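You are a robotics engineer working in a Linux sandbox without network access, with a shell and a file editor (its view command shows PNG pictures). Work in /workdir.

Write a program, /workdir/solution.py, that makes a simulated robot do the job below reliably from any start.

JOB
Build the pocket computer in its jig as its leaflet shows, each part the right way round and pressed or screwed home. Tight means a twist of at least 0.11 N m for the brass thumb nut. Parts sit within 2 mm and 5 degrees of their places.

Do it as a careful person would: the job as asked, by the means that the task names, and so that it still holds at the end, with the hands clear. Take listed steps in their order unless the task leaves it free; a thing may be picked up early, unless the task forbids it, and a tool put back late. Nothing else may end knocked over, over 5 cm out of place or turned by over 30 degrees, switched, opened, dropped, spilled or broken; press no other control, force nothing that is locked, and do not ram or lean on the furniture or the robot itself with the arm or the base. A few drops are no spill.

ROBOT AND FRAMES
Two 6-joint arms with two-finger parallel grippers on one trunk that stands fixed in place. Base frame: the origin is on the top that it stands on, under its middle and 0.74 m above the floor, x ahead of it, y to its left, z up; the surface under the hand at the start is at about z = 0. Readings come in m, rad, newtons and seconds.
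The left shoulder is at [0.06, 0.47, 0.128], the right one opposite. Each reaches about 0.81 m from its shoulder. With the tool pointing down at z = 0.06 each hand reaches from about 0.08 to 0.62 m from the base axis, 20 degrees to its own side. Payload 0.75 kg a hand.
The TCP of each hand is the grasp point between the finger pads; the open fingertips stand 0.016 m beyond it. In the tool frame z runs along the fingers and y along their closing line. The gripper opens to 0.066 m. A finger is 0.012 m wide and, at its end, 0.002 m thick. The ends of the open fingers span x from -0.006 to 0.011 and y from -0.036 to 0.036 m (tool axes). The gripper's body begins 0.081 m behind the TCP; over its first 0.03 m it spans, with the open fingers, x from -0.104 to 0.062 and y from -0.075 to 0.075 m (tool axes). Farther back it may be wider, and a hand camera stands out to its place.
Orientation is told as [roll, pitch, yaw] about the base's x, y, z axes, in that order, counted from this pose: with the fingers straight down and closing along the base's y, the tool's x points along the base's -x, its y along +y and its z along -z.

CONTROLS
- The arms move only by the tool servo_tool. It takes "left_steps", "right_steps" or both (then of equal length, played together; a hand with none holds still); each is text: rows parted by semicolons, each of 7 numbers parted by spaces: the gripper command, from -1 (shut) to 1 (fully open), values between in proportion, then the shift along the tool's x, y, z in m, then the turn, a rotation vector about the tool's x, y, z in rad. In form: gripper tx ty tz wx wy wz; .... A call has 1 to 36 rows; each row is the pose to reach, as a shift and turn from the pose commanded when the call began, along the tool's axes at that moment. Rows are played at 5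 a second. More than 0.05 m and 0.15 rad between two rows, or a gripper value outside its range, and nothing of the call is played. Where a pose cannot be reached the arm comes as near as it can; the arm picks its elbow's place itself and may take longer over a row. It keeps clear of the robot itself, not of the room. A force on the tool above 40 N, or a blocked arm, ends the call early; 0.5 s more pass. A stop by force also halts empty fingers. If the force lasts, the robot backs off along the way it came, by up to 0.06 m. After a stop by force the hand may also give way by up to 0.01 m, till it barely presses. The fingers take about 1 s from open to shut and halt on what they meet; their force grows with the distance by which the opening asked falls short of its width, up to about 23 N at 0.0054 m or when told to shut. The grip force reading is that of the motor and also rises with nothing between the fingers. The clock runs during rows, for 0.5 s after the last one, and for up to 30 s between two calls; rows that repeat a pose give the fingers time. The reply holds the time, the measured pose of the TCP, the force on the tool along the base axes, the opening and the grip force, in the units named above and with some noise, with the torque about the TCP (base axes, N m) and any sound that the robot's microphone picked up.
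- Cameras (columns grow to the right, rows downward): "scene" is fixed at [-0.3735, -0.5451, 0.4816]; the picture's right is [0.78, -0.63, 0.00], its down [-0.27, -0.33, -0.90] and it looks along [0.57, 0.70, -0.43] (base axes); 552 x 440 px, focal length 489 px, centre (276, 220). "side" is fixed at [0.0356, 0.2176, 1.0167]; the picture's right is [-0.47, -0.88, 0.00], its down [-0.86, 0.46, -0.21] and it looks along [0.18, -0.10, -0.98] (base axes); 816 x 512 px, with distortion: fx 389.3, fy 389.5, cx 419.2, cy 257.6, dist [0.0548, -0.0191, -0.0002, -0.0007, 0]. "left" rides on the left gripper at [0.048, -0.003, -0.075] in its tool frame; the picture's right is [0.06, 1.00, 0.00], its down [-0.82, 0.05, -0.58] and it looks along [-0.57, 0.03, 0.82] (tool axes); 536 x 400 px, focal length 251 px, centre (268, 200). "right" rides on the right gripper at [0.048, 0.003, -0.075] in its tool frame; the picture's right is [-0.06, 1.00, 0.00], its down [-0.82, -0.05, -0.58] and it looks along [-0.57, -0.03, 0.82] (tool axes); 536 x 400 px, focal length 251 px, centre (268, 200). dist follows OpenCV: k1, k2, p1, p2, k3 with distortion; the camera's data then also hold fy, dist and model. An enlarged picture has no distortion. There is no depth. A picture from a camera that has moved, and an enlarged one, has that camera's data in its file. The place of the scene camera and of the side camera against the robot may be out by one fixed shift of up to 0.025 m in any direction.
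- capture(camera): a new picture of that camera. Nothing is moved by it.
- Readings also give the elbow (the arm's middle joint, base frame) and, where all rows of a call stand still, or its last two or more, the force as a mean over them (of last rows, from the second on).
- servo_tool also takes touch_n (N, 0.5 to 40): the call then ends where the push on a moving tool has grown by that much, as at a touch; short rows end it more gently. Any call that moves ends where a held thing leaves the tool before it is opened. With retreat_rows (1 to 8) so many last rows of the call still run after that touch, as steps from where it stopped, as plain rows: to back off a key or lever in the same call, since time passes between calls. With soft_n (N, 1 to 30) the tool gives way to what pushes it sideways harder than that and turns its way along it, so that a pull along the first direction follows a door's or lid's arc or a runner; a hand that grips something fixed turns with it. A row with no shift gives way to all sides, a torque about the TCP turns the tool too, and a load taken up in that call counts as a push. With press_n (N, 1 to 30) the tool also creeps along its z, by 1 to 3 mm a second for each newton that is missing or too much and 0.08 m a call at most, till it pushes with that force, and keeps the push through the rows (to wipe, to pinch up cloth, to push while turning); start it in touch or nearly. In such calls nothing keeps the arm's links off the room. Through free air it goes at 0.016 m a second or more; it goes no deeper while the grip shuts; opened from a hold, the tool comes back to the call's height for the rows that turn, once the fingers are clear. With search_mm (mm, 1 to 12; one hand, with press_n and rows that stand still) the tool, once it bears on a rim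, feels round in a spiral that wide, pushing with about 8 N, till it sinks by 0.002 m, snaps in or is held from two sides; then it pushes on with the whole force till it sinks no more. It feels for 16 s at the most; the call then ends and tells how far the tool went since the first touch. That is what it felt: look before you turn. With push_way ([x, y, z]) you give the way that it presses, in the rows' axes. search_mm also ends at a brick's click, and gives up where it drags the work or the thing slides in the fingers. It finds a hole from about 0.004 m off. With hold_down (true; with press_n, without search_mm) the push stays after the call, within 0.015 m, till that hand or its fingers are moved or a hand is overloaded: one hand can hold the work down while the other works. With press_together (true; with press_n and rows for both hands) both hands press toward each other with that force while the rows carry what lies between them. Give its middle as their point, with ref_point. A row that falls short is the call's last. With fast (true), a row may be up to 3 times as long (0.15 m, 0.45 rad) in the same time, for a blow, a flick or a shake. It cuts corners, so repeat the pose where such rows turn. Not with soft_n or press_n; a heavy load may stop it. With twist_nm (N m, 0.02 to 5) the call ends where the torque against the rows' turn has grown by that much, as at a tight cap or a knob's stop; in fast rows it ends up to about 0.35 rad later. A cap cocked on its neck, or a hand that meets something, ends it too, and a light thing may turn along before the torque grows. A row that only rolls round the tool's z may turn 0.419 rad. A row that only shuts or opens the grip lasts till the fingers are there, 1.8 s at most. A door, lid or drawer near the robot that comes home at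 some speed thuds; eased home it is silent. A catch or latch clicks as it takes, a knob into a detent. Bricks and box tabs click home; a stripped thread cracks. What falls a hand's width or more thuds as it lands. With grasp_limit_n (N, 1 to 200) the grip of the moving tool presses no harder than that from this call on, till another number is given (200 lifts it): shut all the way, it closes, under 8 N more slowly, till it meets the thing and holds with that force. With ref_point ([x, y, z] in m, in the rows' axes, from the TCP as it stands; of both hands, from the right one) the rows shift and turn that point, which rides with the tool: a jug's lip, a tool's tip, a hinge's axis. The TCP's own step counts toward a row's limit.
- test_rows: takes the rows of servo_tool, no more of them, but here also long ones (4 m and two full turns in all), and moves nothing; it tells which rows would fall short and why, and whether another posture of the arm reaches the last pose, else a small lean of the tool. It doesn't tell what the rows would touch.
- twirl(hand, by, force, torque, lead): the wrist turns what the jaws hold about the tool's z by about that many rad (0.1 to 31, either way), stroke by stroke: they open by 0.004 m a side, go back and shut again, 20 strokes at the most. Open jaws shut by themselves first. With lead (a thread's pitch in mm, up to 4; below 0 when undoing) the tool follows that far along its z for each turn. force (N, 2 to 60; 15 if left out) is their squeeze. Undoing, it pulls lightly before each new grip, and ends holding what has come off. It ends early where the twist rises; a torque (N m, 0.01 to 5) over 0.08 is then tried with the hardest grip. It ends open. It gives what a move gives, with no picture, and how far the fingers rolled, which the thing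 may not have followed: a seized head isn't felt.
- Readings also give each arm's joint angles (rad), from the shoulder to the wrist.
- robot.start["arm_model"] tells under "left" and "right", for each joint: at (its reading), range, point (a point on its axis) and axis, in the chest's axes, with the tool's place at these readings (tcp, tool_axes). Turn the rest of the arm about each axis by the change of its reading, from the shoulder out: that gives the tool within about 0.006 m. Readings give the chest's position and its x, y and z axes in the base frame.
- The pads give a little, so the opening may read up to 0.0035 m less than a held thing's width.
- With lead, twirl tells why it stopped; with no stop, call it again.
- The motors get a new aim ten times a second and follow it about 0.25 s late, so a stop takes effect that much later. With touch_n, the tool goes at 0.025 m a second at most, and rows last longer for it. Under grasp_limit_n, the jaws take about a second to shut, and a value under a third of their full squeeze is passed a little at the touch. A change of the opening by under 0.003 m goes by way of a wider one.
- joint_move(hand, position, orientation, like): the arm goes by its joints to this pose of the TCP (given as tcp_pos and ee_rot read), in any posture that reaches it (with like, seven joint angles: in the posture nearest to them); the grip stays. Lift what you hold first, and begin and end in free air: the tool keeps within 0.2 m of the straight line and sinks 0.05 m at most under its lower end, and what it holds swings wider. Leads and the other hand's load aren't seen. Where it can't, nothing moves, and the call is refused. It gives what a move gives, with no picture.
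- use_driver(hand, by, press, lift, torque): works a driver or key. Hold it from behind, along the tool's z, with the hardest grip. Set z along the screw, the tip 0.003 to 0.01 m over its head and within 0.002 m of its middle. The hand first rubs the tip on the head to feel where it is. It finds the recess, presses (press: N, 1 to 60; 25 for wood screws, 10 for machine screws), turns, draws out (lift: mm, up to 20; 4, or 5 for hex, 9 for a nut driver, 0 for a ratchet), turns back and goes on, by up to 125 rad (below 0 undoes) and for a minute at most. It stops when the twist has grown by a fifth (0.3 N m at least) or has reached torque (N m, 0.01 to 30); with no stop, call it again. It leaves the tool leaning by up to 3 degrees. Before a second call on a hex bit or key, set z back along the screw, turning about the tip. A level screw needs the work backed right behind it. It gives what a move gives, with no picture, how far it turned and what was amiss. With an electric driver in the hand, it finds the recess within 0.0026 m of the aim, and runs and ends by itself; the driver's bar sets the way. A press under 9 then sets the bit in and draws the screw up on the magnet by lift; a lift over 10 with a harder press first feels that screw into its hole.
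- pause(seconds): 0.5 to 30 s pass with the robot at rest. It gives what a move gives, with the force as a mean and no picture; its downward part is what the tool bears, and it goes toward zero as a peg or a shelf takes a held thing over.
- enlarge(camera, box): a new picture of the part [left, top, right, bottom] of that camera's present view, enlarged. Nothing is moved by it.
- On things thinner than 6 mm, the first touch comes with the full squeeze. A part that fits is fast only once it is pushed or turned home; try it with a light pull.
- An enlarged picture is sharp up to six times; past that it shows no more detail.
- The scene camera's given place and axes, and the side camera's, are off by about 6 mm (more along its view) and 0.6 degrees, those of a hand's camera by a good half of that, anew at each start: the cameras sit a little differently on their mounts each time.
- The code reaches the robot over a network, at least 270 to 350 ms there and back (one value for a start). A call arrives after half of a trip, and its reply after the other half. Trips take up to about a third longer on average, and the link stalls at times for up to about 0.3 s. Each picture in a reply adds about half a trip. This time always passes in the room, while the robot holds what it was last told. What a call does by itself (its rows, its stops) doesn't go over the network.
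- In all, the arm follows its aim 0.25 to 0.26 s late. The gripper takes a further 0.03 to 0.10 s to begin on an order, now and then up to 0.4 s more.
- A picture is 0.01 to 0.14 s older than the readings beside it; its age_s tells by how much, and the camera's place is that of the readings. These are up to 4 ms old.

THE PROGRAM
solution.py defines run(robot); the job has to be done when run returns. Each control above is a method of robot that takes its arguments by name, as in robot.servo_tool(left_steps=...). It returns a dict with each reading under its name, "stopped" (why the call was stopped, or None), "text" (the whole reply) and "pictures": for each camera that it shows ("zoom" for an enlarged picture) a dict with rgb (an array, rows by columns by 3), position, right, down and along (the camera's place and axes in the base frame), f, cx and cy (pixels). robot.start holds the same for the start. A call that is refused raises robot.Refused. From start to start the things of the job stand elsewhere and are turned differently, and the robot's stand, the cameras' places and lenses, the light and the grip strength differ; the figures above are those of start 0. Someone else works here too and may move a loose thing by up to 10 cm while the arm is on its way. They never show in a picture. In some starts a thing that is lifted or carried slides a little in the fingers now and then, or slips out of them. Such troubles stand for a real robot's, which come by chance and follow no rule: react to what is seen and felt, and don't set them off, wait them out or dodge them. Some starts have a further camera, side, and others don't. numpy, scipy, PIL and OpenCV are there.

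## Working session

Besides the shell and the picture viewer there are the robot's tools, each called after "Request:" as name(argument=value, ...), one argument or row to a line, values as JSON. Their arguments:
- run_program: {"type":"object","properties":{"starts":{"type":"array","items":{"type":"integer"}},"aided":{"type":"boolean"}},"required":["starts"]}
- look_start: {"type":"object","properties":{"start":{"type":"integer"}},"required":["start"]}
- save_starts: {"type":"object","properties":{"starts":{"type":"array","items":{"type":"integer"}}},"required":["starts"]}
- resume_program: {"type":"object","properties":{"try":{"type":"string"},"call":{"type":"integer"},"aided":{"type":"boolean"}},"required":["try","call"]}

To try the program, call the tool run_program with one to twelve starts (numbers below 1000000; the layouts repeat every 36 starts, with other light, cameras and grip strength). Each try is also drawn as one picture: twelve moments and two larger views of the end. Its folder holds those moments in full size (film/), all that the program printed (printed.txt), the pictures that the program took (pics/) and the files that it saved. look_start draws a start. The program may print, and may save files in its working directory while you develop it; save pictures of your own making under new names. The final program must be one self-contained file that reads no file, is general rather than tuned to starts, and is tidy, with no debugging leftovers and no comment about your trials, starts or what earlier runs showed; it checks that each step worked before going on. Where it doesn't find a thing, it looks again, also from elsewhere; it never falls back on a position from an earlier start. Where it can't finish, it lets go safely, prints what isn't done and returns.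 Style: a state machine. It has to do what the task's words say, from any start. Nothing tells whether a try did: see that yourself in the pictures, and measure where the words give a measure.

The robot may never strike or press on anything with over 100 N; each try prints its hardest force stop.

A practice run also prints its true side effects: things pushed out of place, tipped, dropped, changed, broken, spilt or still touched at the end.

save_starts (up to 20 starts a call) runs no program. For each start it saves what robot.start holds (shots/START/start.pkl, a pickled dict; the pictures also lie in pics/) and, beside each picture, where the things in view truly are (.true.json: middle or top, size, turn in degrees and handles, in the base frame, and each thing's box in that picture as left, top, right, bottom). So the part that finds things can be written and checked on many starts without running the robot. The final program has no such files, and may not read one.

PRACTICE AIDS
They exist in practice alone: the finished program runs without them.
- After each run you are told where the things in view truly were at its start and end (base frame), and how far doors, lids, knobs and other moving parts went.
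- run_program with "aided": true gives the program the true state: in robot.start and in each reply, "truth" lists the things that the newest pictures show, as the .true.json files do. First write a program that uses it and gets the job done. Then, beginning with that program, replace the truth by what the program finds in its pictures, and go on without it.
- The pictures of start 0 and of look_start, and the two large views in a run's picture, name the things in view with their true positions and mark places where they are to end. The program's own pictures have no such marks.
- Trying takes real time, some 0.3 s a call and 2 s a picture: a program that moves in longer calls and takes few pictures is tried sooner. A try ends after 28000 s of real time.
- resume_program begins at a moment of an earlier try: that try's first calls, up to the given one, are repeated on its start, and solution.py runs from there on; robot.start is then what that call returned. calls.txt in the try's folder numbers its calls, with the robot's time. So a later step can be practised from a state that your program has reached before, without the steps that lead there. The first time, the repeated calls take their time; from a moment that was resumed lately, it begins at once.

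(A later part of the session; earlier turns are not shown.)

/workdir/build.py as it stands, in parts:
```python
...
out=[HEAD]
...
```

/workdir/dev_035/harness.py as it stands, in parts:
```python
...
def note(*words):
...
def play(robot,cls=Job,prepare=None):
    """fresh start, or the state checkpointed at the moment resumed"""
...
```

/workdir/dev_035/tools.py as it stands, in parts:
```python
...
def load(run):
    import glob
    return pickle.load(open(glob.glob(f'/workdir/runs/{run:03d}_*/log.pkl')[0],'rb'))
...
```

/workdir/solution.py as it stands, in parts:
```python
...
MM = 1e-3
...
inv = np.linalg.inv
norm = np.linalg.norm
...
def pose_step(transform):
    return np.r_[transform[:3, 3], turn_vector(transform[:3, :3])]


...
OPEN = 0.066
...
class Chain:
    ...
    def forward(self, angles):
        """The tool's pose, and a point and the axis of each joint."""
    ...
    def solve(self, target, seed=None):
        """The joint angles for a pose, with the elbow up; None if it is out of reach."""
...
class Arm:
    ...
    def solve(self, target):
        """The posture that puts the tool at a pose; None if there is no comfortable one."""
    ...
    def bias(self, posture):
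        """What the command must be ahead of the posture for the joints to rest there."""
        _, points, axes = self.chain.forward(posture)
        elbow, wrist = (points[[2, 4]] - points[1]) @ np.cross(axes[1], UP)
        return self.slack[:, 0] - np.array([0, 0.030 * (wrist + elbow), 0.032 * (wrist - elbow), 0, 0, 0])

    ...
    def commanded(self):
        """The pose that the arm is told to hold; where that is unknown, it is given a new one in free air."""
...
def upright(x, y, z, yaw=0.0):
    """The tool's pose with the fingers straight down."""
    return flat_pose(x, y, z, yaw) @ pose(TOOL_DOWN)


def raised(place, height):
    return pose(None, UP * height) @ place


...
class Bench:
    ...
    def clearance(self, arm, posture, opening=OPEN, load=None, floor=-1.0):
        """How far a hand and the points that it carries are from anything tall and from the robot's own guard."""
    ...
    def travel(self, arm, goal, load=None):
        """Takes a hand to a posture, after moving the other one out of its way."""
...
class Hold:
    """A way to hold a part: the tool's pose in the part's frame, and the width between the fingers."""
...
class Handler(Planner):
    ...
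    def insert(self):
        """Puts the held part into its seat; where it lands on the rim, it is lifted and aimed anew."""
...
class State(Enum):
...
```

```bash
cd /workdir; cat dev/job.py dev/parts.py; cat dev/p1.py dev/p2.py dev/sol_log.py dev/sol_one.py
```

```text
from enum import Enum, auto

from handling import *

# ---------------------------------------------------------------------------- the job

SETBACKS_ALLOWED = 12       # for each part
PRESSINGS_ALLOWED = 3       # of a part that lies in its seat, before it is taken out and put in anew


class State(Enum):
    CALIBRATE = auto()
    SURVEY = auto()
    NEXT_PART = auto()
    FIND = auto()
    PLAN = auto()
    TAKE = auto()
    RELAY = auto()
    INSERT = auto()
    SCREW = auto()
    PRESS = auto()
    INSPECT = auto()
    RECOVER = auto()
    GIVE_UP = auto()
    FINISH = auto()
    DONE = auto()


class Job(Handler):
    """The state machine. Each state is a method that gives the next state or raises a Setback."""

    def __init__(self, robot):
        super().__init__(robot)
        self.views, self.surveys, self.setbacks, self.trouble = [], 0, 0, None

    def run(self, state=State.CALIBRATE):
        while state is not State.DONE:
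            note("STATE", state, self.part and self.part.name)
            try:
                state = getattr(self, "on_" + state.name.lower())()
            except Exception as setback:        # whatever went wrong, the hand must not be left in the work
                note("SETBACK", setback, "" if isinstance(setback, Setback) else __import__("traceback").format_exc())
                self.setbacks, self.trouble = self.setbacks + 1, self.trouble if state is State.GIVE_UP else setback
                if state is State.FINISH:
                    state = State.DONE
                elif state is State.GIVE_UP:
                    state = State.FINISH
                else:
                    state = State.RECOVER if self.setbacks <= SETBACKS_ALLOWED else State.GIVE_UP
        missing = [part.name for part in self.parts if part.built_in is None]
        print(f"Not done: {', '.join(missing)} ({self.trouble})." if missing else "All parts are built in.")
        for doubt in self.doubts:
            print(f"Not sure: {doubt}.")

    def on_calibrate(self):
        for arm in self.arms:
            self.arm = arm
            self.learn_arm(arm)
            self.views += self.survey(arm)
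        self.find_leaflet(self.views)
        self.jig_surveyed = self.jig.place
        self.take_stock()
        return State.NEXT_PART

    def on_survey(self):
        self.surveys += 1
        self.views = [view for arm in self.arms for view in self.survey(arm, self.surveys)]
        self.take_stock()
        if self.part.place is None:
            raise Setback(f"the {self.part.name} was not found")
        return State.PLAN

    def take_stock(self):
        """Finds all loose parts in the survey's pictures, the large ones first."""
        loose = [part for part in self.parts if part.built_in is None]
        for part in loose:
            part.place = None
        for part in sorted(loose, key=lambda part: -part.pattern.radius):
            self.discover(part, self.views)

    def on_next_part(self):
        self.part, self.setbacks = next((part for part in self.parts if part.built_in is None), None), 0
        if self.part is None:
            return State.FINISH
        self.begin_afresh()
        for arm in self.arms:
            arm.catches = 0
        return State.SURVEY if self.part.place is None else State.PLAN

    def on_find(self):
        """Looks for the part round where it was last known, from two heights."""
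        part, last = self.part, self.part.place
        if last is None:
            return State.SURVEY
        part.place = None
        arms = sorted(self.arms, key=lambda arm: norm(last[:2, 3] - arm.chain.points[0, :2]))
        for arm, distance, yaw in ((arms[0], 0.22, 0), (arms[0], 0.33, 0), (arms[1], 0.26, 60 * DEG)):
            self.arm = arm
            view = self.look_at(arm, last[:3, 3] * (1, 1, 0), distance, yaw)
            if view is None:
                continue
            fallen_first = norm(last[:2, 3] - self.jig.place[:2, 3]) < 0.12
            searches = [lambda: self.discover(part, [view]), lambda: self.discover_fallen(part, view, last)]
            if any(search() for search in (searches[::-1] if fallen_first else searches)):
                return State.PLAN
        part.not_at.append(last[:2, 3])
        return State.SURVEY

    def on_plan(self):
        self.jig.place = self.jig_surveyed
        if self.part.fastening == SNAP and self.pressings < PRESSINGS_ALLOWED and self.entered(self.part.place):
            return State.PRESS
        self.move = self.plan(self.part, self.views)
        if self.move.relay:
            self.arm = self.move.arm
            view = self.look_at(self.arm, self.move.target[:3, 3], 0.3)
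            self.move = self.plan(self.part, self.views if view is None else [view])
        self.arm = self.move.arm
        note("plan", self.arm.hand, self.move.hold.tilt, self.move.cost, self.move.relay, self.move.source[:3, 3] / MM, self.move.target[:3, 3] / MM)
        if not self.move.relay:
            self.rehearse()
            if self.on_stud(self.part):
                return State.SCREW
        return State.TAKE

    def on_take(self):
        self.begin_afresh()
        self.approach()
        self.grip()
        return State.RELAY if self.move.relay else State.INSERT

    def on_relay(self):
        lifts = self.move.hold.lifts
        (self.set_down if lifts else self.drag_to)(self.move.target)
        self.setbacks += 0.5
        if self.setbacks > SETBACKS_ALLOWED:
            return State.GIVE_UP
        return State.PLAN if lifts else State.FIND

    def on_insert(self):
        self.insert()
        self.let_go()
        return State.PLAN if self.part.fastening == THREAD else State.PRESS

    def on_screw(self):
        self.screw()
        return State.PRESS

    def on_press(self):
        """Presses on the part if its catch has not shut, and on the parts in reach if one was heard to open."""
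        part = self.part
        self.pressings += 1
        if part.fastening == SNAP and not any(arm.clicked for arm in self.arms):
            self.shut_catch()
        placed = [other for other in self.built() + [part] if other.presses]
        suspects = sorted((other for other in placed if not any(lid.covers(other) for lid in placed)),
                          key=lambda other: (norm(other.seat[:2, 3] - part.seat[:2, 3]), other.seat[2, 3]))
        for suspect in suspects + suspects[:1]:
            if self.open_catches() > 0:
                self.press_home(suspect)
        if self.open_catches() > 0:
            self.doubts.append(f"a catch was heard to open while the {part.name} went in, and not to shut again")
        return State.INSPECT

    def on_inspect(self):
        self.inspect()
        return State.NEXT_PART

    def on_recover(self):
        if isinstance(self.trouble, Blocked) and self.move is not None:
            self.move.hold.cost += 10
            self.barred.append((self.move.arm, self.move.source @ self.move.hold.tool))
        self.empty_hand()
        if self.jig_surveyed is None:
            return State.CALIBRATE
        self.jig.place = self.jig_surveyed
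        return State.FIND

    def empty_hand(self):
        """Puts down what the hand still holds, and takes the hand out of the work."""
        arm = self.arm
        arm.order(arm.robot.pause, seconds=0.5)
        if self.in_hand is not None and self.holding() and not arm.clicked and not self.entered(self.held_place()):
            spots = self.free_spots(self.part, self.views, arm, arm)
            spot = next((spot for _, spot in spots if self.take_cost(arm, self.part, self.move.hold, spot) < 1), None)
            if spot is not None:
                self.set_down(spot)
                return
            self.lower(arm.tool() @ flat_pose(0, 0, arm.tip()[2]))
        if self.in_hand is not None:
            self.part.place, self.in_hand = self.held_place(), None
        arm.set_opening(arm.opening + 0.007)
        self.withdraw()

    def on_give_up(self):
        self.empty_hand()
        return State.FINISH

    def on_finish(self):
        for arm in self.arms:
            if arm.tool()[1, 3] * arm.side < 0.34:
                self.park(arm)
        return State.DONE


def run(robot):
    Job(robot).run()
from bench import *

# ---------------------------------------------------------------------------- the parts and their seats

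LOOSE, SNAP, THREAD = "loose", "snap", "thread"
ANY_WAY = 15 * DEG
TILTS = (0, 10, -10, 20, -20, 30, -30)


class Hold:
    """A way to hold a part: the tool's pose in the part's frame, and the width between the fingers."""

    def __init__(self, height, yaw, width, tilt, x=0, y=0, lifts=True):
        rotation, lean = turn((0, tilt * DEG, 0)) @ TOOL_DOWN, math.sin(tilt * DEG)
        tip = np.array([-6.4 * lean, 0, height + 5 * abs(lean)]) * MM       # a leaning pad touches with its low corner
        self.tool = flat_pose(x * MM, y * MM, 0, yaw * DEG) @ pose(rotation, tip - rotation @ FINGERTIP)
        self.width, self.tilt, self.cost = width * MM, tilt, (tilt / 12) ** 2
        self.opening = min(self.width + 0.010, OPEN)
        self.grounded, self.lifts = height == 0, lifts
        self.give = 0.004 if lifts else 0.33 * self.width       # how much further the fingers may close on the part


class Part(Thing):
    """A part of the computer. Lengths are in mm.

    It rests on `base`, at the place `seat` in the jig. It is still free at the height `rim` above its seat, has
    found its way in below the height `entry`, and comes down `aside` to pass what stands next to the seat. Below
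    the height `snug` its catch may have a hold on it, so that lifting it would take the work along.
    Each grip, and the place to press on it, is the height of the fingertips, the yaw of the tool and the width
    between the fingers. Spare grips, which have a shift along the part as well, only serve to move it on the
    bench; tugs, with a shift along and across it, are only good for dragging it out of a tight spot. A catch
    takes less than `force`. A landmark helps to place other parts once it is in."""

    def __init__(self, name, shape, base, seat, fastening=LOOSE, rim=0.0, entry=0.0, aside=0.0, snug=0.8, grips=(),
                 spares=(), tugs=(), press=None, force=0, period=2 * math.pi, repeat=0.0, landmark=True):
        super().__init__(name, shape, period)
        self.base, self.seat, self.fastening = base, flat_pose(*np.array(seat) * MM), fastening
        self.rim, self.entry, self.aside, self.snug, self.repeat = np.array([rim, entry, aside, snug, repeat]) * MM
        self.force, self.landmark, self.small = force, landmark, self.pattern.radius < 0.022
        self.holds = [Hold(height, yaw + flip, width, tilt) for height, yaw, width in grips
                      for flip in (0, 180) for tilt in TILTS]
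        self.spares = [Hold(height, yaw + flip, width, tilt, side * shift) for height, yaw, width, shift in spares
                       for side in (SIDES if shift else (0,)) for flip in (0, 180) for tilt in TILTS]
        self.tugs = [Hold(height, yaw + flip, width, tilt, side * x, y, False) for height, yaw, width, x, y in tugs
                     for side in (SIDES if x else (0,)) for flip in (0, 180) for tilt in TILTS + (40, -40)]
        self.presses = [Hold(press[0], press[1] + flip, press[2], 0) for flip in (0, 180) if press]
        self.spin = 5 if period == ANY_WAY else None        # the turn that cannot be seen, as an index into a step
        self.play = spread((5, 5, 3), (0.7, 0.7, 4))        # how far it may be from where it was seen from afar
        self.built_in, self.doubt, self.not_at = None, None, []

    def narrowed(self, doubt):
        """A covariance without the turn that cannot be seen on a round part."""
        doubt = doubt.copy()
        if self.spin is not None:
            doubt[self.spin], doubt[:, self.spin], doubt[self.spin, self.spin] = 0, 0, 1e-10
        return doubt

    def turns(self):
        """The turns that leave the part as it is."""
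        return [flat_pose(0, 0, 0, yaw) for yaw in np.arange(0, 6.28, self.period)]

    def home(self):
        """Its seat in the jig, as its base really lies."""
        return self.base.built_in @ inv(self.base.seat) @ self.seat

    def covers(self, other):
        """Whether this part, in its seat, hides all of another one."""
        corners = apply(inv(self.seat) @ other.seat, other.shape.corners)
        return (other.seat[2, 3] < self.seat[2, 3] and (corners[:, :2] > self.shape.low[:2]).all()
                and (corners[:, :2] < self.shape.high[:2]).all())

    def rests_on(self, other):
        return self is other or (self.base is not None and self.base.rests_on(other))


def kit():
    """The back shell, and after it the parts in the leaflet's order."""
    shell = Part("back shell", shell_shape(), None, (0, 0, 0))
    shell.built_in = shell.seat
    board = Part("main board", board_shape(), shell, (0, 30, 12.9), LOOSE, 7.5, 2,
                 grips=[(0, 0, 50)],
                 tugs=[(0, 0, 50, 28, 0), (0, 0, 50, 46, 0), (3.5, 90, 24, 0, -23), (3.5, 90, 13.7, 28, 22)])
    processor = Part("processor module", processor_shape(), board, (-28, 27, 14.9), SNAP, 3, 5,
                     grips=[(1.5, 90, 44)], press=(4.8, 90, 35), force=10,
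                     spares=[(1.5, 0, 30, 0), (1.5, 0, 30, 12), (0, 56, 52, 0), (0, -56, 52, 0)],
                     tugs=[(1.5, 28, 40, 0, 0), (1.5, -28, 40, 0, 0)])
    sink = Part("copper heat sink", sink_shape(), board, (-28, 27, 21), SNAP, 3.5, 5,
                grips=[(1.5, 0, 28), (1.5, 90, 28)], press=(10, 0, 11), force=10, period=90 * DEG, landmark=False,
                tugs=[(0.5, 22, 35, 0, 0), (0.5, 45, 39, 0, 0), (0.5, -22, 35, 0, 0)])
    speaker = Part("round speaker", speaker_shape(), board, (30, 27, 14.9), LOOSE, 4, 1.8,
                   grips=[(6, 90, 28)], period=ANY_WAY, landmark=False)
    cells = [Part("lithium cell", cell_shape(), shell, (x, -33, 11.4), SNAP, 15, 10.5, snug=9,
                  grips=[(3.5, 0, 18)], spares=[(3.5, 90, 49.5, 0), (3.5, 0, 18, 14)], press=(18, 90, 24), force=18,
                  landmark=False) for x in (-28, 28)]
    for cell in cells:
        cell.spin, cell.play = 3, spread((5, 5, 4), (0, 8, 5))
    frame = Part("middle frame", frame_shape(), shell, (0, 0, 8.9), LOOSE, 15, 1.8,
                 grips=[(17, 0, 16)], tugs=[(17, 0, 16, 25, 0)])
    nuts = [Part("brass thumb nut", nut_shape(), shell, (x, 0, 31.9), THREAD, 9.5, 6.8,
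                 grips=[(0, 0, 15)], period=ANY_WAY, landmark=False) for x in STUDS]
    screen = Part("screen unit", screen_shape(), frame, (0, 36, 27.9), SNAP, 4.5, 6, 3,
                  grips=[(7, 0, 56)], tugs=[(4, 0, 56, 25, 0)], press=(11, 0, 50), force=14)
    keyboard = Part("keyboard unit", keyboard_shape(), frame, (0, -36, 27.9), SNAP, 4.5, 6, -3,
                    grips=[(7.3, 0, 56)], tugs=[(4, 0, 56, 25, 0)], press=(11, 0, 50), force=14, repeat=11)
    return [shell, board, processor, sink, speaker, *cells, frame, *nuts, screen, keyboard]
from d9 import *
B=loadck('/workdir/runs/'+sys.argv[1],int(sys.argv[2])); part=B.part; print(part.name,part.place[:3,3],yaw_of(part.place)/DEG)
seat=B.seat_of(part)
for arm in B.arms:
    for hold in part.holds+part.spares:
        tool=part.place@hold.tool; q=arm.solve(tool)
        if q is None: continue
        up=arm.solve(raised(tool,.075))
        room=[B.clearance(arm,e,hold.opening)/MM for e in (q,up) if e is not None]
        print(arm.hand,'spare' if hold in part.spares else 'main',np.round(hold.tool[:3,3]/MM,0),round(yaw_of(hold.tool)/DEG),hold.tilt,'room',np.round(room,1),'take %.1f'%B.take_cost(arm,part,hold,part.place),'end %.1f'%(hold.cost+B.reach_cost(arm,hold,seat)))
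from d9 import *
for n in sys.argv[2:]:
    B=loadck('/workdir/runs/'+sys.argv[1],int(n))
    for p,q in zip([B.shell]+B.parts,kit()):
        for k,v in q.__dict__.items():
            if k not in('place','doubt','built_in','base'): setattr(p,k,v)
    part=B.part; t=time.time()
    for k in range(3):
        m=B.plan(part,B.views)
        print(n,part.name,m.arm.hand,m.hold.tilt,'lifts',m.hold.lifts,'cost %.2f'%m.cost,m.relay,m.source[:3,3]/MM,m.target[:3,3]/MM,'%.1fs'%(time.time()-t),flush=True)
        if not m.relay: break
        part.place=m.target
import sys; sys.path.insert(0,'/workdir/dev')
from harness import *
class X(Job):
    def watch_work(self):
        r=super().watch_work(); truth(self.part.name); return r
    def follow_through(self,angle):
        self.arm.look(); truth(self.part.name); r=super().follow_through(angle); note('through',self.arm,(inv(self.arm.tool())@self.seat_of(self.part))[:2,3]/MM); self.arm.look(); truth(self.part.name); return r
    def inspect(self):
        try: super().inspect()
        finally: truth(self.part.name)
    def on_recover(self):
        if self.part: truth(self.part.name)
        return super().on_recover()
def run(robot): play(robot,X)
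import sys; sys.path.insert(0,'/workdir/dev')
from harness import *
class X(Job):
    def inspect(self):
        try: super().inspect()
        finally: truth(self.part.name)
    def on_next_part(self): return State.FINISH
    def on_find(self):
        r=super().on_find(); truth(self.part.name); return r
    def on_recover(self):
        if self.part: truth(self.part.name)
        return super().on_recover()
def prepare(B,state):
    B.__dict__.setdefault('barred',[]); B.__dict__.setdefault('pressings',0)
def run(robot): play(robot,X,prepare)
```

```bash
cd /workdir; cat dev/bench.py; cat dev/harness.py; cat runs/032_start0/solution.py; cat runs/035_start5072/printed.txt; grep -c pause runs/035_*/calls.txt
```

```text
from finder import *

# ---------------------------------------------------------------------------- the bench

HAND_SPHERES = np.array([(0, y, -88, 30) for y in (-55, -27, 0, 27, 55)] + [
    (48, 0, -82, 18), (-80, 0, -108, 32), (-45, 0, -112, 26), (0, 0, -135, 35), (0, 0, -185, 40)]) * MM
FINGER_SPHERES = np.array([(2, 18, -48, 26), (3, 9, -14, 15), (4, 3, 9, 7)]) * MM
GUARD_SPHERES = np.array([(0, -41, -41, 144), (0, 41, -41, 144), (-66, 0, -98, 131), (-7, 0, -150, 196)]) * MM
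MAST = [((0, 0, 0), (0, 0, 0.01), 0.058), ((0, 0, 0.02), (0, 0, 0.07), 0.034), ((0, 0, 0.08), (-0.17, 0, 0.55), 0.021)]
# Boxes round the bench's other gear, in the jig's frame.
NEIGHBOURS = np.array([[(437, 95, 0), (600, 215, 42)], [(437, 160, 0), (600, 215, 78)],
                       [(490, 235, 0), (900, 430, 270)], [(-900, 55, 0), (-530, 300, 270)]]) * MM
SIGHT_LINE = np.array([-0.24, 0.0, 0.97])       # in the tool's frame: the camera's clear view past the fingers
ARM_ERRORS = np.r_[np.array([1.8, 0.5, 0.5, 3.5, 2.5, 2.0]) * DEG, [4 * MM] * 3, [0.3 * DEG] * 3, [2 * MM] * 3]


def upright(x, y, z, yaw=0.0):
    """The tool's pose with the fingers straight down."""
    return flat_pose(x, y, z, yaw) @ pose(TOOL_DOWN)


def raised(place, height):
    return pose(None, UP * height) @ place


def camera_doubt(place, shift_mm, turn_deg):
    """Covariance of a thing's pose in a camera's frame that comes from not knowing the camera's pose."""
    carry = adjoint(inv(place))
    return carry @ spread(shift_mm, turn_deg) @ carry.T


def segment_distance(points, start, end):
    start, way = np.array(start), np.subtract(end, start)
    return norm(points - start - np.clip((points - start) @ way / (way @ way), 0, 1)[:, None] * way, axis=1)


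class Thing:
    """Something on the bench; `period` is the turn after which it looks the same."""

    def __init__(self, name, shape, period=2 * math.pi):
        self.name, self.shape, self.period = name, shape, period
        self.pattern = Pattern(shape, period)
        self.place = None


class Bench:
    """What is known of the workplace, and safe motion and seeing within it."""

    def __init__(self, robot):
        self.arms = [Arm(robot, "left"), Arm(robot, "right")]
        self.jig = Thing("jig", Shape(jig_shape().solids + shell_shape().solids))
        self.leaflet = Thing("leaflet", leaflet_shape())
        self.sightings, self.finger_fits = [], []

    # -- moving safely

    def clearance(self, arm, posture, opening=OPEN, load=None, floor=-1.0):
        """How far a hand and the points that it carries are from anything tall and from the robot's own guard."""
        tool, joints, _ = arm.chain.forward(posture + arm.errors[:6])
        fingers = FINGER_SPHERES + (0, opening / 2, 0, 0)
        spheres = np.vstack([HAND_SPHERES, fingers, fingers * (1, -1, 1, 1)])
        if load is not None:
            spheres = np.vstack([spheres, np.c_[load, np.zeros(len(load))]])
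        centres, foot = apply(tool, spheres[:, :3]), joints[1] * (1, 1, 0)
        rods = MAST + [(foot, joints[1], 0.07), (joints[1], joints[2], 0.03)]
        gaps = [segment_distance(centres, start, end) - radius for start, end, radius in rods]
        gaps.append(np.maximum(norm(centres[:, :2] - foot[:2], axis=1) - 0.105, centres[:, 2] - 0.03))
        gaps.append(centres[:, 2] - floor)
        guard = norm(apply(tool, GUARD_SPHERES[:, :3]) - foot - 0.034 * UP, axis=1) - GUARD_SPHERES[:, 3]
        if self.jig.place is not None:
            points = apply(inv(self.jig.place), centres)
            gaps += [norm(points - np.clip(points, low, high), axis=1) for low, high in NEIGHBOURS]
        if self.leaflet.place is None:
            gaps.append(np.maximum((0.44 - centres[:, 0]) * 0.866 + centres[:, 2] * 0.5, centres[:, 2] - 0.27))
        else:
            x, y, z = apply(inv(self.leaflet.place), centres).T
            gaps.append(norm(np.maximum([z * 0.5 - y * 0.866, abs(x) - 0.21, z - 0.265, y - 0.2], 0), axis=0))
        return min((np.min(gaps, 0) - spheres[:, 3]).min(), guard.min())

    def route(self, arm, goal, load=None):
        """Postures that lead to a goal over the parts and clear of the mast and the leaflet."""
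        start = arm.posture
        height = max(arm.tool()[2, 3], arm.tool(goal)[2, 3], 0.12)
        hub = arm.solve(upright(0.25, 0.22 * arm.side, min(height, 0.24)))
        routes = [[goal], [np.r_[start[:5], goal[5]], goal], [np.r_[goal[:5], start[5]], goal],
                  [np.r_[hub[:5], (start[5] + goal[5]) / 2], goal],
                  [np.r_[hub[:5], start[5]], np.r_[hub[:5], goal[5]], goal]]

        def room(postures):
            return min(self.clearance(arm, posture, arm.opening, load, 0.035) for posture in postures)

        enough = min(0.02, room([start, goal]) - 0.002)
        return max(routes, key=lambda way: min(enough, room(np.vstack(
            [np.linspace(a, b, 14) for a, b in zip([start] + way, way)]))))

    def travel(self, arm, goal, load=None):
        """Takes a hand to a posture, after moving the other one out of its way."""
        if goal is None:
            raise Blocked(f"a place is out of the {arm.hand} arm's reach")
        other = self.arms[arm is self.arms[0]]
        if other.tool()[1, 3] * other.side < 0.34 and not self.parking(arm, goal):
            self.park(other)
        arm.glide(self.route(arm, goal, load))

    def parking(self, arm, goal):
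        return arm.tool(goal)[1, 3] * arm.side > 0.34 and arm.tool(goal)[2, 3] > 0.19

    def park(self, arm):
        goal = arm.solve(upright(0.26, 0.38 * arm.side, 0.2))
        self.travel(arm, goal)

    def viewpoint(self, arm, point, distance, yaw=0.0):
        """A posture from which the camera has a clear view of a point, as nearly from above as it can."""
        outward = point[:2] - arm.chain.points[0, :2]
        axis = np.r_[outward[1], -outward[0], 0] / norm(outward)
        for lean in (0, 12, 24, 36, 48):
            for swing in (0, 30, -30, 60, -60, 90, -90, 135, -135, 180):
                rotation = turn(axis * lean * DEG) @ upright(0, 0, 0, yaw + swing * DEG)[:3, :3]
                posture = arm.solve(pose(rotation, point - rotation @ (arm.mount()[:3, 3] + SIGHT_LINE * distance)))
                if posture is not None and self.clearance(arm, posture, floor=0.035) > 0.02:
                    return posture
        return None

    def look_at(self, arm, point, distance, yaw=0.0):
        """A picture of a point; None if the arm cannot get a view of it."""
        try:
            self.travel(arm, self.viewpoint(arm, np.array(point, float), distance, yaw))
        except Setback:
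            return None
        return arm.look()

    # -- calibration

    def sight_jig(self, arm, view):
        """Fits the jig in a picture and improves the arm's calibration with it. False if it is not there."""
        shape = self.jig.shape
        if any(sighting[0] is arm for sighting in self.sightings):
            guesses = [self.jig.place]
        else:
            matches = self.jig.pattern.matches(view, hidden_pixels(view, [view.fingers]), (0.1, -0.25), (0.4, 0.25), 3)
            guesses = [place @ flat_pose(0, 0, 0, yaw) for _, place in matches for yaw in (0, math.pi)]
        priors = [inv(view.place) @ guess for guess in guesses]
        fits = [fit([view], shape, prior, camera_doubt(prior, 3, 1) + spread((5, 5, 12), 3), [view.fingers])
                for prior in priors]
        best = max(fits, key=lambda found: found.support, default=None)
        if best is None or best.support < 0.72 or best.count < 120:
            return False
        if self.jig.place is None:
            seen = view.place @ best.place
            self.jig.place = flat_pose(*seen[:2, 3], 0, yaw_of(seen))
        self.sightings.append((arm, view.posture, best))
        self.calibrate()
        return True

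    def sight_fingers(self, arm, view):
        """Fits the fingertips in a picture, which tells where the camera sits on the hand."""
        shape, place = view.fingers
        found = fit([view], shape, place, spread(3.5, 0.15))
        if found.support > 0.6:
            self.finger_fits.append((arm, found))

    def calibrate(self):
        """Solves for the errors of both arms and the jig's place from all sightings."""
        prior = np.r_[ARM_ERRORS, ARM_ERRORS, 1, 1, 1] ** -2.0
        for _ in range(4):
            normal = np.diag(prior)
            pull = -prior * np.r_[self.arms[0].errors, self.arms[1].errors, 0, 0, 0]
            terms = []
            for arm, posture, found in self.sightings:
                _, points, axes = arm.chain.forward(posture + arm.errors[:6])
                tool, to_jig = arm.tool(posture), adjoint(inv(self.jig.place))
                twists = np.c_[np.cross(points + arm.errors[12:], axes), axes].T
                effect = -to_jig @ np.c_[twists, adjoint(tool), np.eye(6, 3)]
                terms.append((arm, effect, np.eye(6)[:, [0, 1, 5]],
                              pose_step(inv(self.jig.place) @ tool @ arm.mount() @ found.place),
                              4 * found.covariance + camera_doubt(found.place, 0.3, 0.08)))
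            for arm, found in self.finger_fits:
                terms.append((arm, -np.eye(6, 15, 6), np.zeros((6, 3)), pose_step(arm.mount() @ found.place),
                              4 * found.covariance + spread(0.1, (1, 1, 0.1))))
            for arm, effect, jig_effect, miss, covariance in terms:
                jacobian = np.c_[effect * (arm is self.arms[0]), effect * (arm is self.arms[1]), jig_effect]
                normal += jacobian.T @ inv(covariance) @ jacobian
                pull += jacobian.T @ inv(covariance) @ miss
            change = np.linalg.solve(normal, pull)
            for arm, part in zip(self.arms, (change[:15], change[15:30])):
                arm.errors += part
            self.jig.place = self.jig.place @ flat_pose(change[30], change[31], 0, change[32])

    def learn_arm(self, arm):
        """Calibrates an arm by looking at the jig from several sides."""
        first = (0.24, 0.04, 0) if self.jig.place is None else self.jig.place[:3, 3]
        for point in (first, (0.2, 0.12, 0), (0.2, -0.12, 0), (0.3, 0.0, 0)):
            view = self.look_at(arm, point, 0.33)
            if view is not None:
                self.sight_fingers(arm, view)
                view.fingers = (view.fingers[0], inv(arm.mount()))
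                if self.sight_jig(arm, view):
                    break
        else:
            raise Setback("the jig was not found")
        seen = 0
        for shift, distance, yaw in ((0.12, 0.3, 0), (0.0, 0.21, 80), (0.09, 0.22, 10), (-0.03, 0.2, -80), (0, 0.2, 0)):
            view = self.look_at(arm, self.jig.place[:3, 3] + (0, shift * arm.side, 0), distance, yaw * DEG)
            if view is not None:
                self.sight_fingers(arm, view)
                seen += self.sight_jig(arm, view)
        if seen < 3:
            raise Setback(f"the {arm.hand} camera could not make out the jig")

    def survey(self, arm, attempt=0):
        """Pictures of an arm's half of the bench, from other places at each attempt."""
        lanes, distance, yaw = (((0.22,), 0.34, 0), ((0.1, 0.32), 0.27, 30), ((0.14, 0.36), 0.3, -60))[attempt % 3]
        points = [(x, lane * arm.side, 0) for way, lane in zip((1, -1), lanes) for x in np.linspace(0, 0.55, 6)[::way]]
        views = [self.look_at(arm, point, distance, yaw * DEG) for point in points]
        return [view for view in views if view is not None]
"""dev only: logging, overlays, checkpoints"""
import copy,sys,os,pickle,time,glob,traceback
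from base import Log
from job import *
from tools import draw,save
np.set_printoptions(precision=2,suppress=True,linewidth=200)
class H:
    out=None; robot=None; B=None; n=0; pics=True; ck=(State.PLAN,State.INSERT,State.SCREW,State.RECOVER)
def fmt(w):
    if isinstance(w,Arm):
        r=w.reply; return f"F{np.array(r.get(w.hand+'_mean force',r[w.hand+'_force'])).round(0)} Mz {r[w.hand+'_moment'][2]} w{w.opening/MM:.1f}"
    if isinstance(w,Fit): return f"[{getattr(w,'score',0):.2f} s{w.support:.2f} n{w.count} l{getattr(w,'like',0):.2f} v{getattr(w,'shown',0):.2f} f{getattr(w,'facing',0):.1f}]"
    if isinstance(w,(float,np.floating)): return f'{w:.2f}'
    return str(w)
def note(*words):
    words=list(words); tag=''
    if len(words)>2 and isinstance(words[-2],View):
        what=words.pop(); view=words.pop()
        if H.pics:
            if isinstance(what,Part): f=[w for w in words if isinstance(w,Fit)][-1]; what=(what.shape,f.place,H.B.scenery(view,what))
            H.n+=1; tag=f' o{H.n:03d}'; os.makedirs('ov',exist_ok=True)
            cv2.imwrite(f'ov/{H.n:03d}.jpg',draw(view,[what[:2]],2,what[2])[:,:,::-1],[1,88])
    if words[0]=='STATE' and words[1] in H.ck: checkpoint(words[1])
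    print(f'#{len(H.robot.log)-1+H.base}',*map(fmt,words),tag,file=H.out,flush=True)
def say(arm,tag=''):
    r=arm.reply; h=arm.hand
    note(tag,'F',np.array(r.get(h+'_mean force',r[h+'_force'])),'M',np.array(r[h+'_moment']),'w',arm.opening/MM,'|',r['stopped'],'|',extra(r))
def extra(r):
    return ' / '.join(l for l in r['text'].split('\n') if l and not l.startswith(('left_','right_','time_s','chest')))
def truth(name=None):
    for c in H.robot.log[::-1]:
        T=c[2].get('truth')
        if T: break
    else: return
    if isinstance(T,dict): T=T.get('things',T)
    note('truth',[(t['name'][-8:],t["centre"],t["foot_top_z"],t["yaw"],t['tilt']) for t in T if t['name']==name])
def checkpoint(state):
    B=H.B; views=B.views
    for a in B.arms: a.robot=None
    os.makedirs('ck',exist_ok=True); n=len(H.robot.log)-1+H.base
    if views and getattr(H,'saved',None) is not views:
        H.saved=views; H.vfile=os.path.abspath(f'ck/views{n}.pkl'); 
        small=[]
        for v in views:
            w=copy.copy(v); w.rgb=v.rgb.astype(np.float16); w.image=None; small.append(w)
        pickle.dump(small,open(H.vfile,'wb'))
    B.views=getattr(H,'vfile',None); cls=B.__class__; B.__class__=Job
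    pickle.dump((n,state,B),open(f'ck/{n}.pkl','wb'))
    B.views=views; B.__class__=cls
    for a in B.arms: a.robot=H.robot
def play(robot,cls=Job,prepare=None):
    """fresh start, or the state checkpointed at the moment resumed"""
    H.robot=robot=Log(robot); H.out=open('out.txt','w'); H.base=0
    for m in list(sys.modules.values()):
        if getattr(m,'note',None) is not None and '/workdir/dev' in (getattr(m,'__file__','') or '') and m.__name__!='harness': m.note=note
    try:
        if not os.path.exists('/workdir/resume.txt'): B,state=cls(robot),State.CALIBRATE
        else:
            H.base,state,B=pickle.load(open(open('/workdir/resume.txt').read().strip(),'rb'))
            B.__class__=cls; H.vfile=B.views; B.views=H.saved=pickle.load(open(B.views,'rb'))
            for v in B.views: v.rgb=v.rgb.astype(np.float32); v.image=v.rgb@OPPONENT.T
            for a in B.arms: a.robot=robot; a.__dict__.setdefault('clicked',False); a.__dict__.setdefault('catches',0)
            for p,q in zip([B.shell]+B.parts,kit()):
                for k,v in q.__dict__.items():
                    if k not in('place','doubt','built_in','base'): setattr(p,k,v)
            B.rebuild(); B.feet=[(foot_shape(), flat_pose(*a.chain.points[0, :2])) for a in B.arms]
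            for a in B.arms:
                q=a.posture; a.read(robot.start)
                if abs(q-a.posture).max()>.03: a.command=None; note('resume mismatch',a.hand,q,a.posture)
        H.B=B
        if prepare: state=prepare(B,state) or state
        B.run(state)
    except Exception: note(traceback.format_exc()); print('CRASH')
    finally: note('END cpu',time.process_time()); H.robot.save(); H.out.close()
import sys; sys.path.insert(0,'/workdir/dev')
from harness import *
import itertools
def run(robot):
    B=Job(robot); out=[]; t0=time.time()
    B.leaflet.place=flat_pose(5,5)
    for a in B.arms:
        a.glide([a.solve(upright(.26,.38*a.side,.2))])
    a=B.arms[0]
    a.glide([a.solve(upright(.2,.12,.14,1.2))])
    cmd=a.commanded()
    for r,az,tilt,off,flip in itertools.product((.063,.078),(-35,0,35,70),(0,15,30,40,50),(-40,0,25),(0,1)):
        u=np.array([math.cos(az*DEG),math.sin(az*DEG),0])
        hs=[Hold(1.5,az+off+180*flip,28,s*tilt) for s in (1,-1)]
        h=min(hs,key=lambda h:h.tool[:3,2]@u)
        T=pose(None,r*u)@h.tool; q=a.solve(T)
        if q is None or abs(q[5])>2.9: continue
        up=a.solve(pose(None,.07*u+.05*UP)@T); above=a.solve(raised(T,.075))
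        if up is None or above is None or abs(up[5])>2.9: continue
        Q=list(np.linspace(a.posture,up,9)[1:])+list(np.linspace(up,above,3)[1:])+list(np.linspace(above,q,7)[1:])
        steps=[pose_step(inv(cmd)@a.chain.forward(k)[0]) for k in Q]
        for p,s in zip(steps,steps[1:]):
            if norm(s[3:]-p[3:])>3: s[3:]*=1-2*math.pi/norm(s[3:])
        rows=';'.join(' '.join(f'{v:.5f}' for v in (2*.038/OPEN-1,*s)) for s in steps)
        try: t=robot.test_rows(**{a.hand+'_steps':rows})['text']
        except robot.Refused as e: t='REF '+str(e)
        out.append((r,az,tilt,off,flip,min(B.clearance(a,k,.038) for k in (q,above)),t))
    pickle.dump(out,open('mast.pkl','wb'))
    print(len(out),time.time()-t0)
Not done: processor module, copper heat sink, round speaker, lithium cell, lithium cell, middle frame, brass thumb nut, brass thumb nut, screen unit, keyboard unit (the right arm fell short of a pose).
runs/035_start5040/calls.txt:0
runs/035_start5044/calls.txt:4
runs/035_start5046/calls.txt:1
runs/035_start5050/calls.txt:0
runs/035_start5053/calls.txt:1
runs/035_start5057/calls.txt:0
runs/035_start5061/calls.txt:0
runs/035_start5062/calls.txt:0
runs/035_start5065/calls.txt:0
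runs/035_start5068/calls.txt:1
runs/035_start5072/calls.txt:13
runs/035_start5075/calls.txt:2
```

```bash
cd /workdir; cut -c1-220 runs/035_start5072/calls.txt | sed -n 60,135p; ls runs/035_start5072; cat dev/d9.py; cat dev/d6.py
```

```text
60 151.6 s servo_tool
61 153.1 s servo_tool
62 154.5 s servo_tool
63 155.9 s servo_tool
64 156.2 s capture
65 158.5 s servo_tool
66 158.8 s capture
67 161.4 s servo_tool
68 161.7 s capture
69 165.5 s servo_tool
70 165.8 s capture
71 168.0 s servo_tool
72 168.3 s capture
73 170.5 s servo_tool
74 170.9 s capture
75 172.9 s servo_tool
76 174.4 s servo_tool
77 175.8 s servo_tool
78 177.2 s servo_tool
79 178.6 s servo_tool
80 180.1 s servo_tool
81 180.4 s capture
82 182.4 s servo_tool
83 183.8 s servo_tool
84 185.4 s servo_tool
85 187.7 s servo_tool
86 188.0 s capture
87 195.6 s servo_tool
88 195.9 s capture
89 202.2 s servo_tool
90 202.5 s capture
91 204.3 s servo_tool
92 205.7 s pause
93 207.1 s servo_tool
94 208.1 s servo_tool
95 209.2 s joint_move
96 210.8 s servo_tool
97 212.4 s servo_tool
98 215.3 s servo_tool
99 215.6 s capture
100 223.5 s servo_tool
101 223.8 s capture
102 229.6 s servo_tool
103 229.9 s capture
104 231.4 s servo_tool
105 232.7 s pause
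106 234.1 s servo_tool
107 235.2 s servo_tool
108 236.2 s joint_move
109 237.9 s servo_tool
110 239.5 s servo_tool
111 240.6 s servo_tool
112 241.8 s servo_tool
113 242.8 s joint_move
114 246.6 s servo_tool
115 246.9 s capture
116 254.1 s servo_tool
117 254.4 s capture
118 260.4 s servo_tool
119 260.8 s capture
120 262.2 s servo_tool
121 263.5 s pause
122 264.9 s servo_tool
123 266.0 s servo_tool
124 267.0 s joint_move
125 268.6 s servo_tool
126 270.3 s servo_tool
127 273.2 s servo_tool
128 273.5 s capture
129 281.2 s servo_tool
130 281.6 s capture
131 288.5 s servo_tool
132 289.8 s pause
133 291.0 s servo_tool
134 292.1 s servo_tool
135 293.1 s joint_move
calls.txt
film
film.png
pics
printed.txt
solution.py
from tools import *
from harness import *
import seeing; log=[]; seeing.note=lambda *a: log.append(a)
def loadck(d,n=None):
    n=n or min(int(os.path.basename(f)[:-4]) for f in glob.glob(d+'/ck/[0-9]*.pkl'))
    _,st,B=pickle.load(open(f'{d}/ck/{n}.pkl','rb')); B.views=pickle.load(open(B.views,'rb'))
    for v in B.views: v.rgb=v.rgb.astype(np.float32); v.image=v.rgb@OPPONENT.T; v.close_ups=[]
    B.feet=[(foot_shape(), flat_pose(*a.chain.points[0, :2])) for a in B.arms]
    return B
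if __name__=='__main__':
  for d in sorted(sum([glob.glob('/workdir/runs/'+g) for g in sys.argv[1:]],[])):
    B=loadck(d); old=[p.place for p in B.parts]; B.shell,*B.parts=kit(); B.rebuild(); log.clear(); B.take_stock()
    sc={}
    for l in log: sc.setdefault(l[1].split()[-1],[]).append(round(l[2].score,2))
    print(os.path.basename(d),[('-' if p.place is None else round(min(norm(p.place[:2,3]-o[:2,3]) for o in old if o is not None)/MM)) for p in B.parts],sc['speaker'],sc['nut'],sc['module'],flush=True)
import d0,json
from d0 import *
from planner import *
def truthbench(s):
    d=pickle.load(open(f'/workdir/shots/{s}/start.pkl','rb')); T={}
    for f in glob.glob(f'/workdir/shots/{s}/pics/*.true.json'):
        for t in json.load(open(f))['things']: T[(t['name'],tuple(t['centre']))]=t
    T=list(T.values()); B=Planner(Fake(d))
    sh=[t for t in T if t['name']=='back shell']
    B.jig.place=flat_pose(*(sh[0]['centre'][:2] if sh else (.245 if s!=14 else .195,0)),0,-90*DEG)
    lf=[t for t in T if t['name']=='pocket computer leaflet']; B.known=bool(sh and lf)
    B.leaflet.place=flat_pose(*lf[0]['centre'][:2],0,lf[0]['yaw']*DEG)@flat_pose(0,-.0995) if lf else B.jig.place@flat_pose(0,.22)
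    for p in B.parts:
        t=[t for t in T if t['name']==p.name and not t.get('used')]
        if t: t[0]['used']=1; p.place=flat_pose(*t[0]['centre'][:2],max(t[0]['centre'][2]-.009,0)*('cell' in p.name),t[0]['yaw']*DEG)
    return B
class Wide(View):
    def __init__(s):
        im=np.full((400,400,3),180,np.uint8); View.__init__(s,dict(rgb=im,f=1000,cx=200,cy=200),np.array([180.]*3)); s.place=pose(np.diag([1.,-1,-1]),(.25,0,3))
if __name__=='__main__':
  for s in map(int,sys.argv[1:]):
    B=truthbench(s)
    if not B.known: continue
    t0=time.time(); o=[]
    for p in B.parts:
        if p.place is None: o.append('?'); continue
        txt=p.name.split()[-1][:4]+':'
        for k in range(3):
            try: m=B.plan(p,[Wide()])
            except Setback as e: txt+='FAIL'; break
            room=B.clearance(m.arm,m.arm.solve(m.source@m.hold.tool),m.hold.opening)
            txt+=(f'<r{room*1e3:.0f}>' if room<.015 else '')+m.arm.hand[0].upper()+(f'{m.hold.tilt}' if m.hold.tilt else '')+(f'[{m.cost:.1f}]' if m.cost>1.5 else '')+('*SP' if m.hold in p.spares else '')
            if not m.relay: break
            p.place=m.target; txt+=f'>({m.target[0,3]:.2f},{m.target[1,3]:.2f})'
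        p.built_in=p.seat; o+=[txt]*(len(txt)>6)
    print(s,B.jig.place[:2,3],' '.join(o),f'{time.time()-t0:.0f}s',flush=True)
```

```bash
cd /workdir; ls runs/031_start0 runs/032_start0; python -c "
import pickle,collections
o=pickle.load(open('runs/032_start0/mast.pkl','rb'))
print(len(o))
c=collections.Counter(x[-1][:400] for x in o)
for k,v in c.most_common(8): print(v,repr(k))
"; cat dev/g1.py; cat dev/base.py
```

```text
runs/031_start0:
calls.txt
film
film.png
mast.pkl
pics
printed.txt
solution.py

runs/032_start0:
calls.txt
film
film.png
mast.pkl
pics
printed.txt
solution.py
147
46 'every row is in reach'
7 "left hand would fall short: row 13, 14, 15, 16 (row 13: the arm would meet the robot's body; short by 0.011 m and 0.0 rad; no clear posture reaches the last pose from here)"
6 "left hand would fall short: row 13, 14, 15, 16 (row 13: the arm would meet the robot's body; short by 0.01 m and 0.0 rad; no clear posture reaches the last pose from here)"
5 "left hand would fall short: row 13, 14, 15, 16 (row 13: the arm would meet the robot's body; short by 0.008 m and 0.0 rad; another posture of the arm reaches the last pose)"
4 "left hand would fall short: row 13, 14, 15, 16 (row 13: the arm would meet the robot's body; short by 0.007 m and 0.0 rad; another posture of the arm reaches the last pose)"
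3 "left hand would fall short: row 13, 14, 15, 16 (row 13: the arm would meet the robot's body; short by 0.005 m and 0.0 rad; another posture of the arm reaches the last pose)"
3 "left hand would fall short: row 14, 15, 16 (row 14: the arm would meet the robot's body; short by 0.015 m and 0.0 rad; another posture of the arm reaches the last pose)"
2 "left hand would fall short: row 13, 14, 15, 16 (row 13: the arm would meet the robot's body; short by 0.006 m and 0.0 rad; another posture of the arm reaches the last pose)"
import sys,pickle; sys.path.insert(0,'/workdir/dev')
from harness import *
from tools import loadrun,pix
d,L=loadrun('013_start13')
for ck,idx,pi in ((137,(141,142,143,150,151,152,159,160,161,168,169,170,177,178,179,186,187,188,195,196),7),(238,(238,239,240,242,243,244,245),8)):
    n,B=pickle.load(open(f'{d}/ck/{ck}.pkl','rb')); a=B.m.arm; p=B.parts[pi]
    for i in idx:
        r=L[i][2]
        if 'right_tcp_pos' not in r: continue
        a.read(r); t=a.tool(); seat=B.jig_now@p.seat
        print(i,'seat in tool',apply(inv(t),seat[:3,3]+(0,0,.008))[:2]/MM,'tip h %.1f'%((apply(t,FINGERTIP)[2]-seat[2,3])/MM),'tilt',t[:2,2]/DEG,'w %.1f'%(a.opening/MM),'j5 %.2f'%a.posture[5])
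import numpy as np, cv2, time, pickle
from scipy.spatial.transform import Rotation as Rot
R0=np.diag([-1.,1,-1])
def Rof(e): return Rot.from_euler('xyz',e).as_matrix()@R0
def eof(R): return Rot.from_matrix(R@R0).as_euler('xyz')
def T_(R,p):
    T=np.eye(4);T[:3,:3]=R;T[:3,3]=p;return T
def rv(w): return Rot.from_rotvec(w).as_matrix()
def lg(R): return Rot.from_matrix(R).as_rotvec()
inv=np.linalg.inv
class Log:
    """wraps robot; logs every call (pictures without pixels; they lie in pics/NNN_cam.png)"""
    def __init__(s,robot):
        s.robot=robot; s.log=[('start',{},robot.start)]; s.start=robot.start; s.Refused=robot.Refused; s.tag=None
    def __getattr__(s,n):
        def f(**k):
            try: r=getattr(s.robot,n)(**k)
            except s.Refused as e:
                s.log.append((n,dict(k,tag=s.tag),dict(refused=str(e)))); raise
            c=dict(r); c['pictures']={a:{x:y for x,y in p.items() if x!='rgb'} for a,p in (r.get('pictures') or {}).items()}
            s.log.append((n,dict(k,tag=s.tag),c)); return r
        return f
    def save(s): pickle.dump(s.log,open('log.pkl','wb'))
```

View /workdir/runs/035_start5072/film.png

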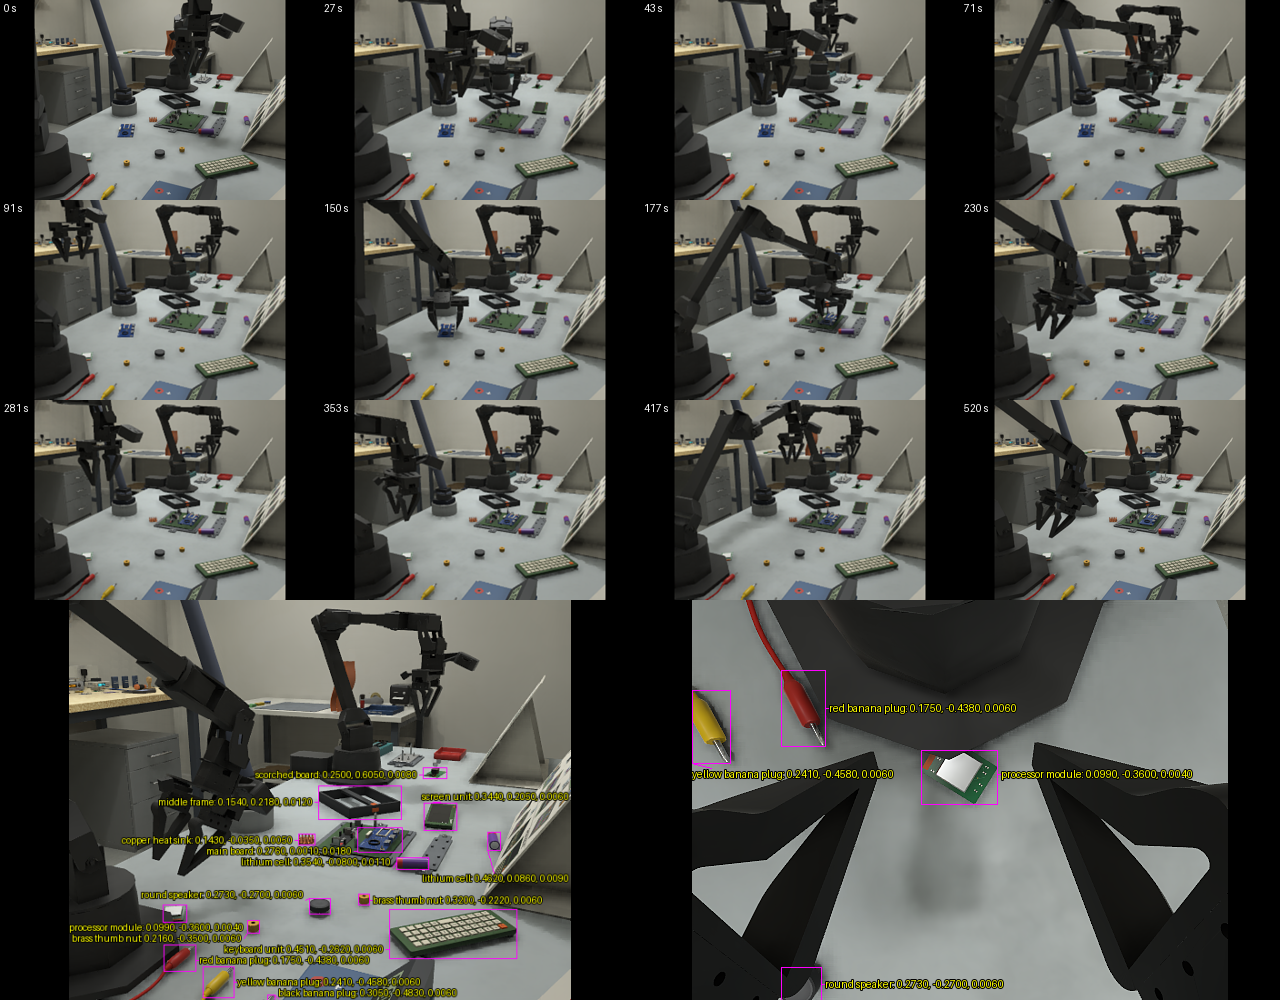

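```bash
cd /workdir; cat > dev/sol_oracle.py <<'EOF'
import sys; sys.path.insert(0,'/workdir/dev')
from harness import *
import itertools
def ask(a,Q,opening):
    cmd=a.commanded()
    steps=[pose_step(inv(cmd)@a.chain.forward(k+a.bias(k))[0]) for k in Q]
    for p,s in zip(steps,steps[1:]):
        if norm(s[3:]-p[3:])>3: s[3:]*=1-2*math.pi/norm(s[3:])
    rows=';'.join(' '.join(f'{v:.5f}' for v in (min(1,2*opening/OPEN-1),*s)) for s in steps)
    try: return a.robot.test_rows(**{a.hand+'_steps':rows})['text']
    except a.robot.Refused as e: return 'REF '+str(e)
class X(Job):
    def on_plan(self):
        part=self.part
        if 'processor' not in part.name: return super().on_plan()
        a=self.arms[1]; out=[]
        self.travel(a,a.solve(upright(.2,-.25,.16,0)))
        for yaw,flip,tilt in itertools.product((0,28,56,73,90,-73,-56,-28),(0,180),(0,10,20,30,40,50,-10,-20,-30,-40,-50)):
            h=Hold(1.5,yaw+flip,44,tilt); T=part.place@h.tool; q=a.solve(T)
            if q is None or abs(q[5])>2.9: continue
            up=a.solve(raised(T,.065))
            if up is None or self.clearance(a,q,.054)<-.035: continue
            Q=list(np.linspace(a.posture,up,9)[1:])+list(np.linspace(up,q,7)[1:])
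            t=ask(a,Q,.054); out.append((yaw,flip,tilt,q,up,t))
            note(yaw,flip,tilt,self.clearance(a,q,.054)/MM,self.clearance(a,up,.054)/MM,t)
        pickle.dump(out,open('oracle.pkl','wb'))
        return State.FINISH
def run(robot): play(robot,X)
EOF
cp dev/sol_oracle.py solution.py; rm -f resume.txt
```

```text
(no output)
```

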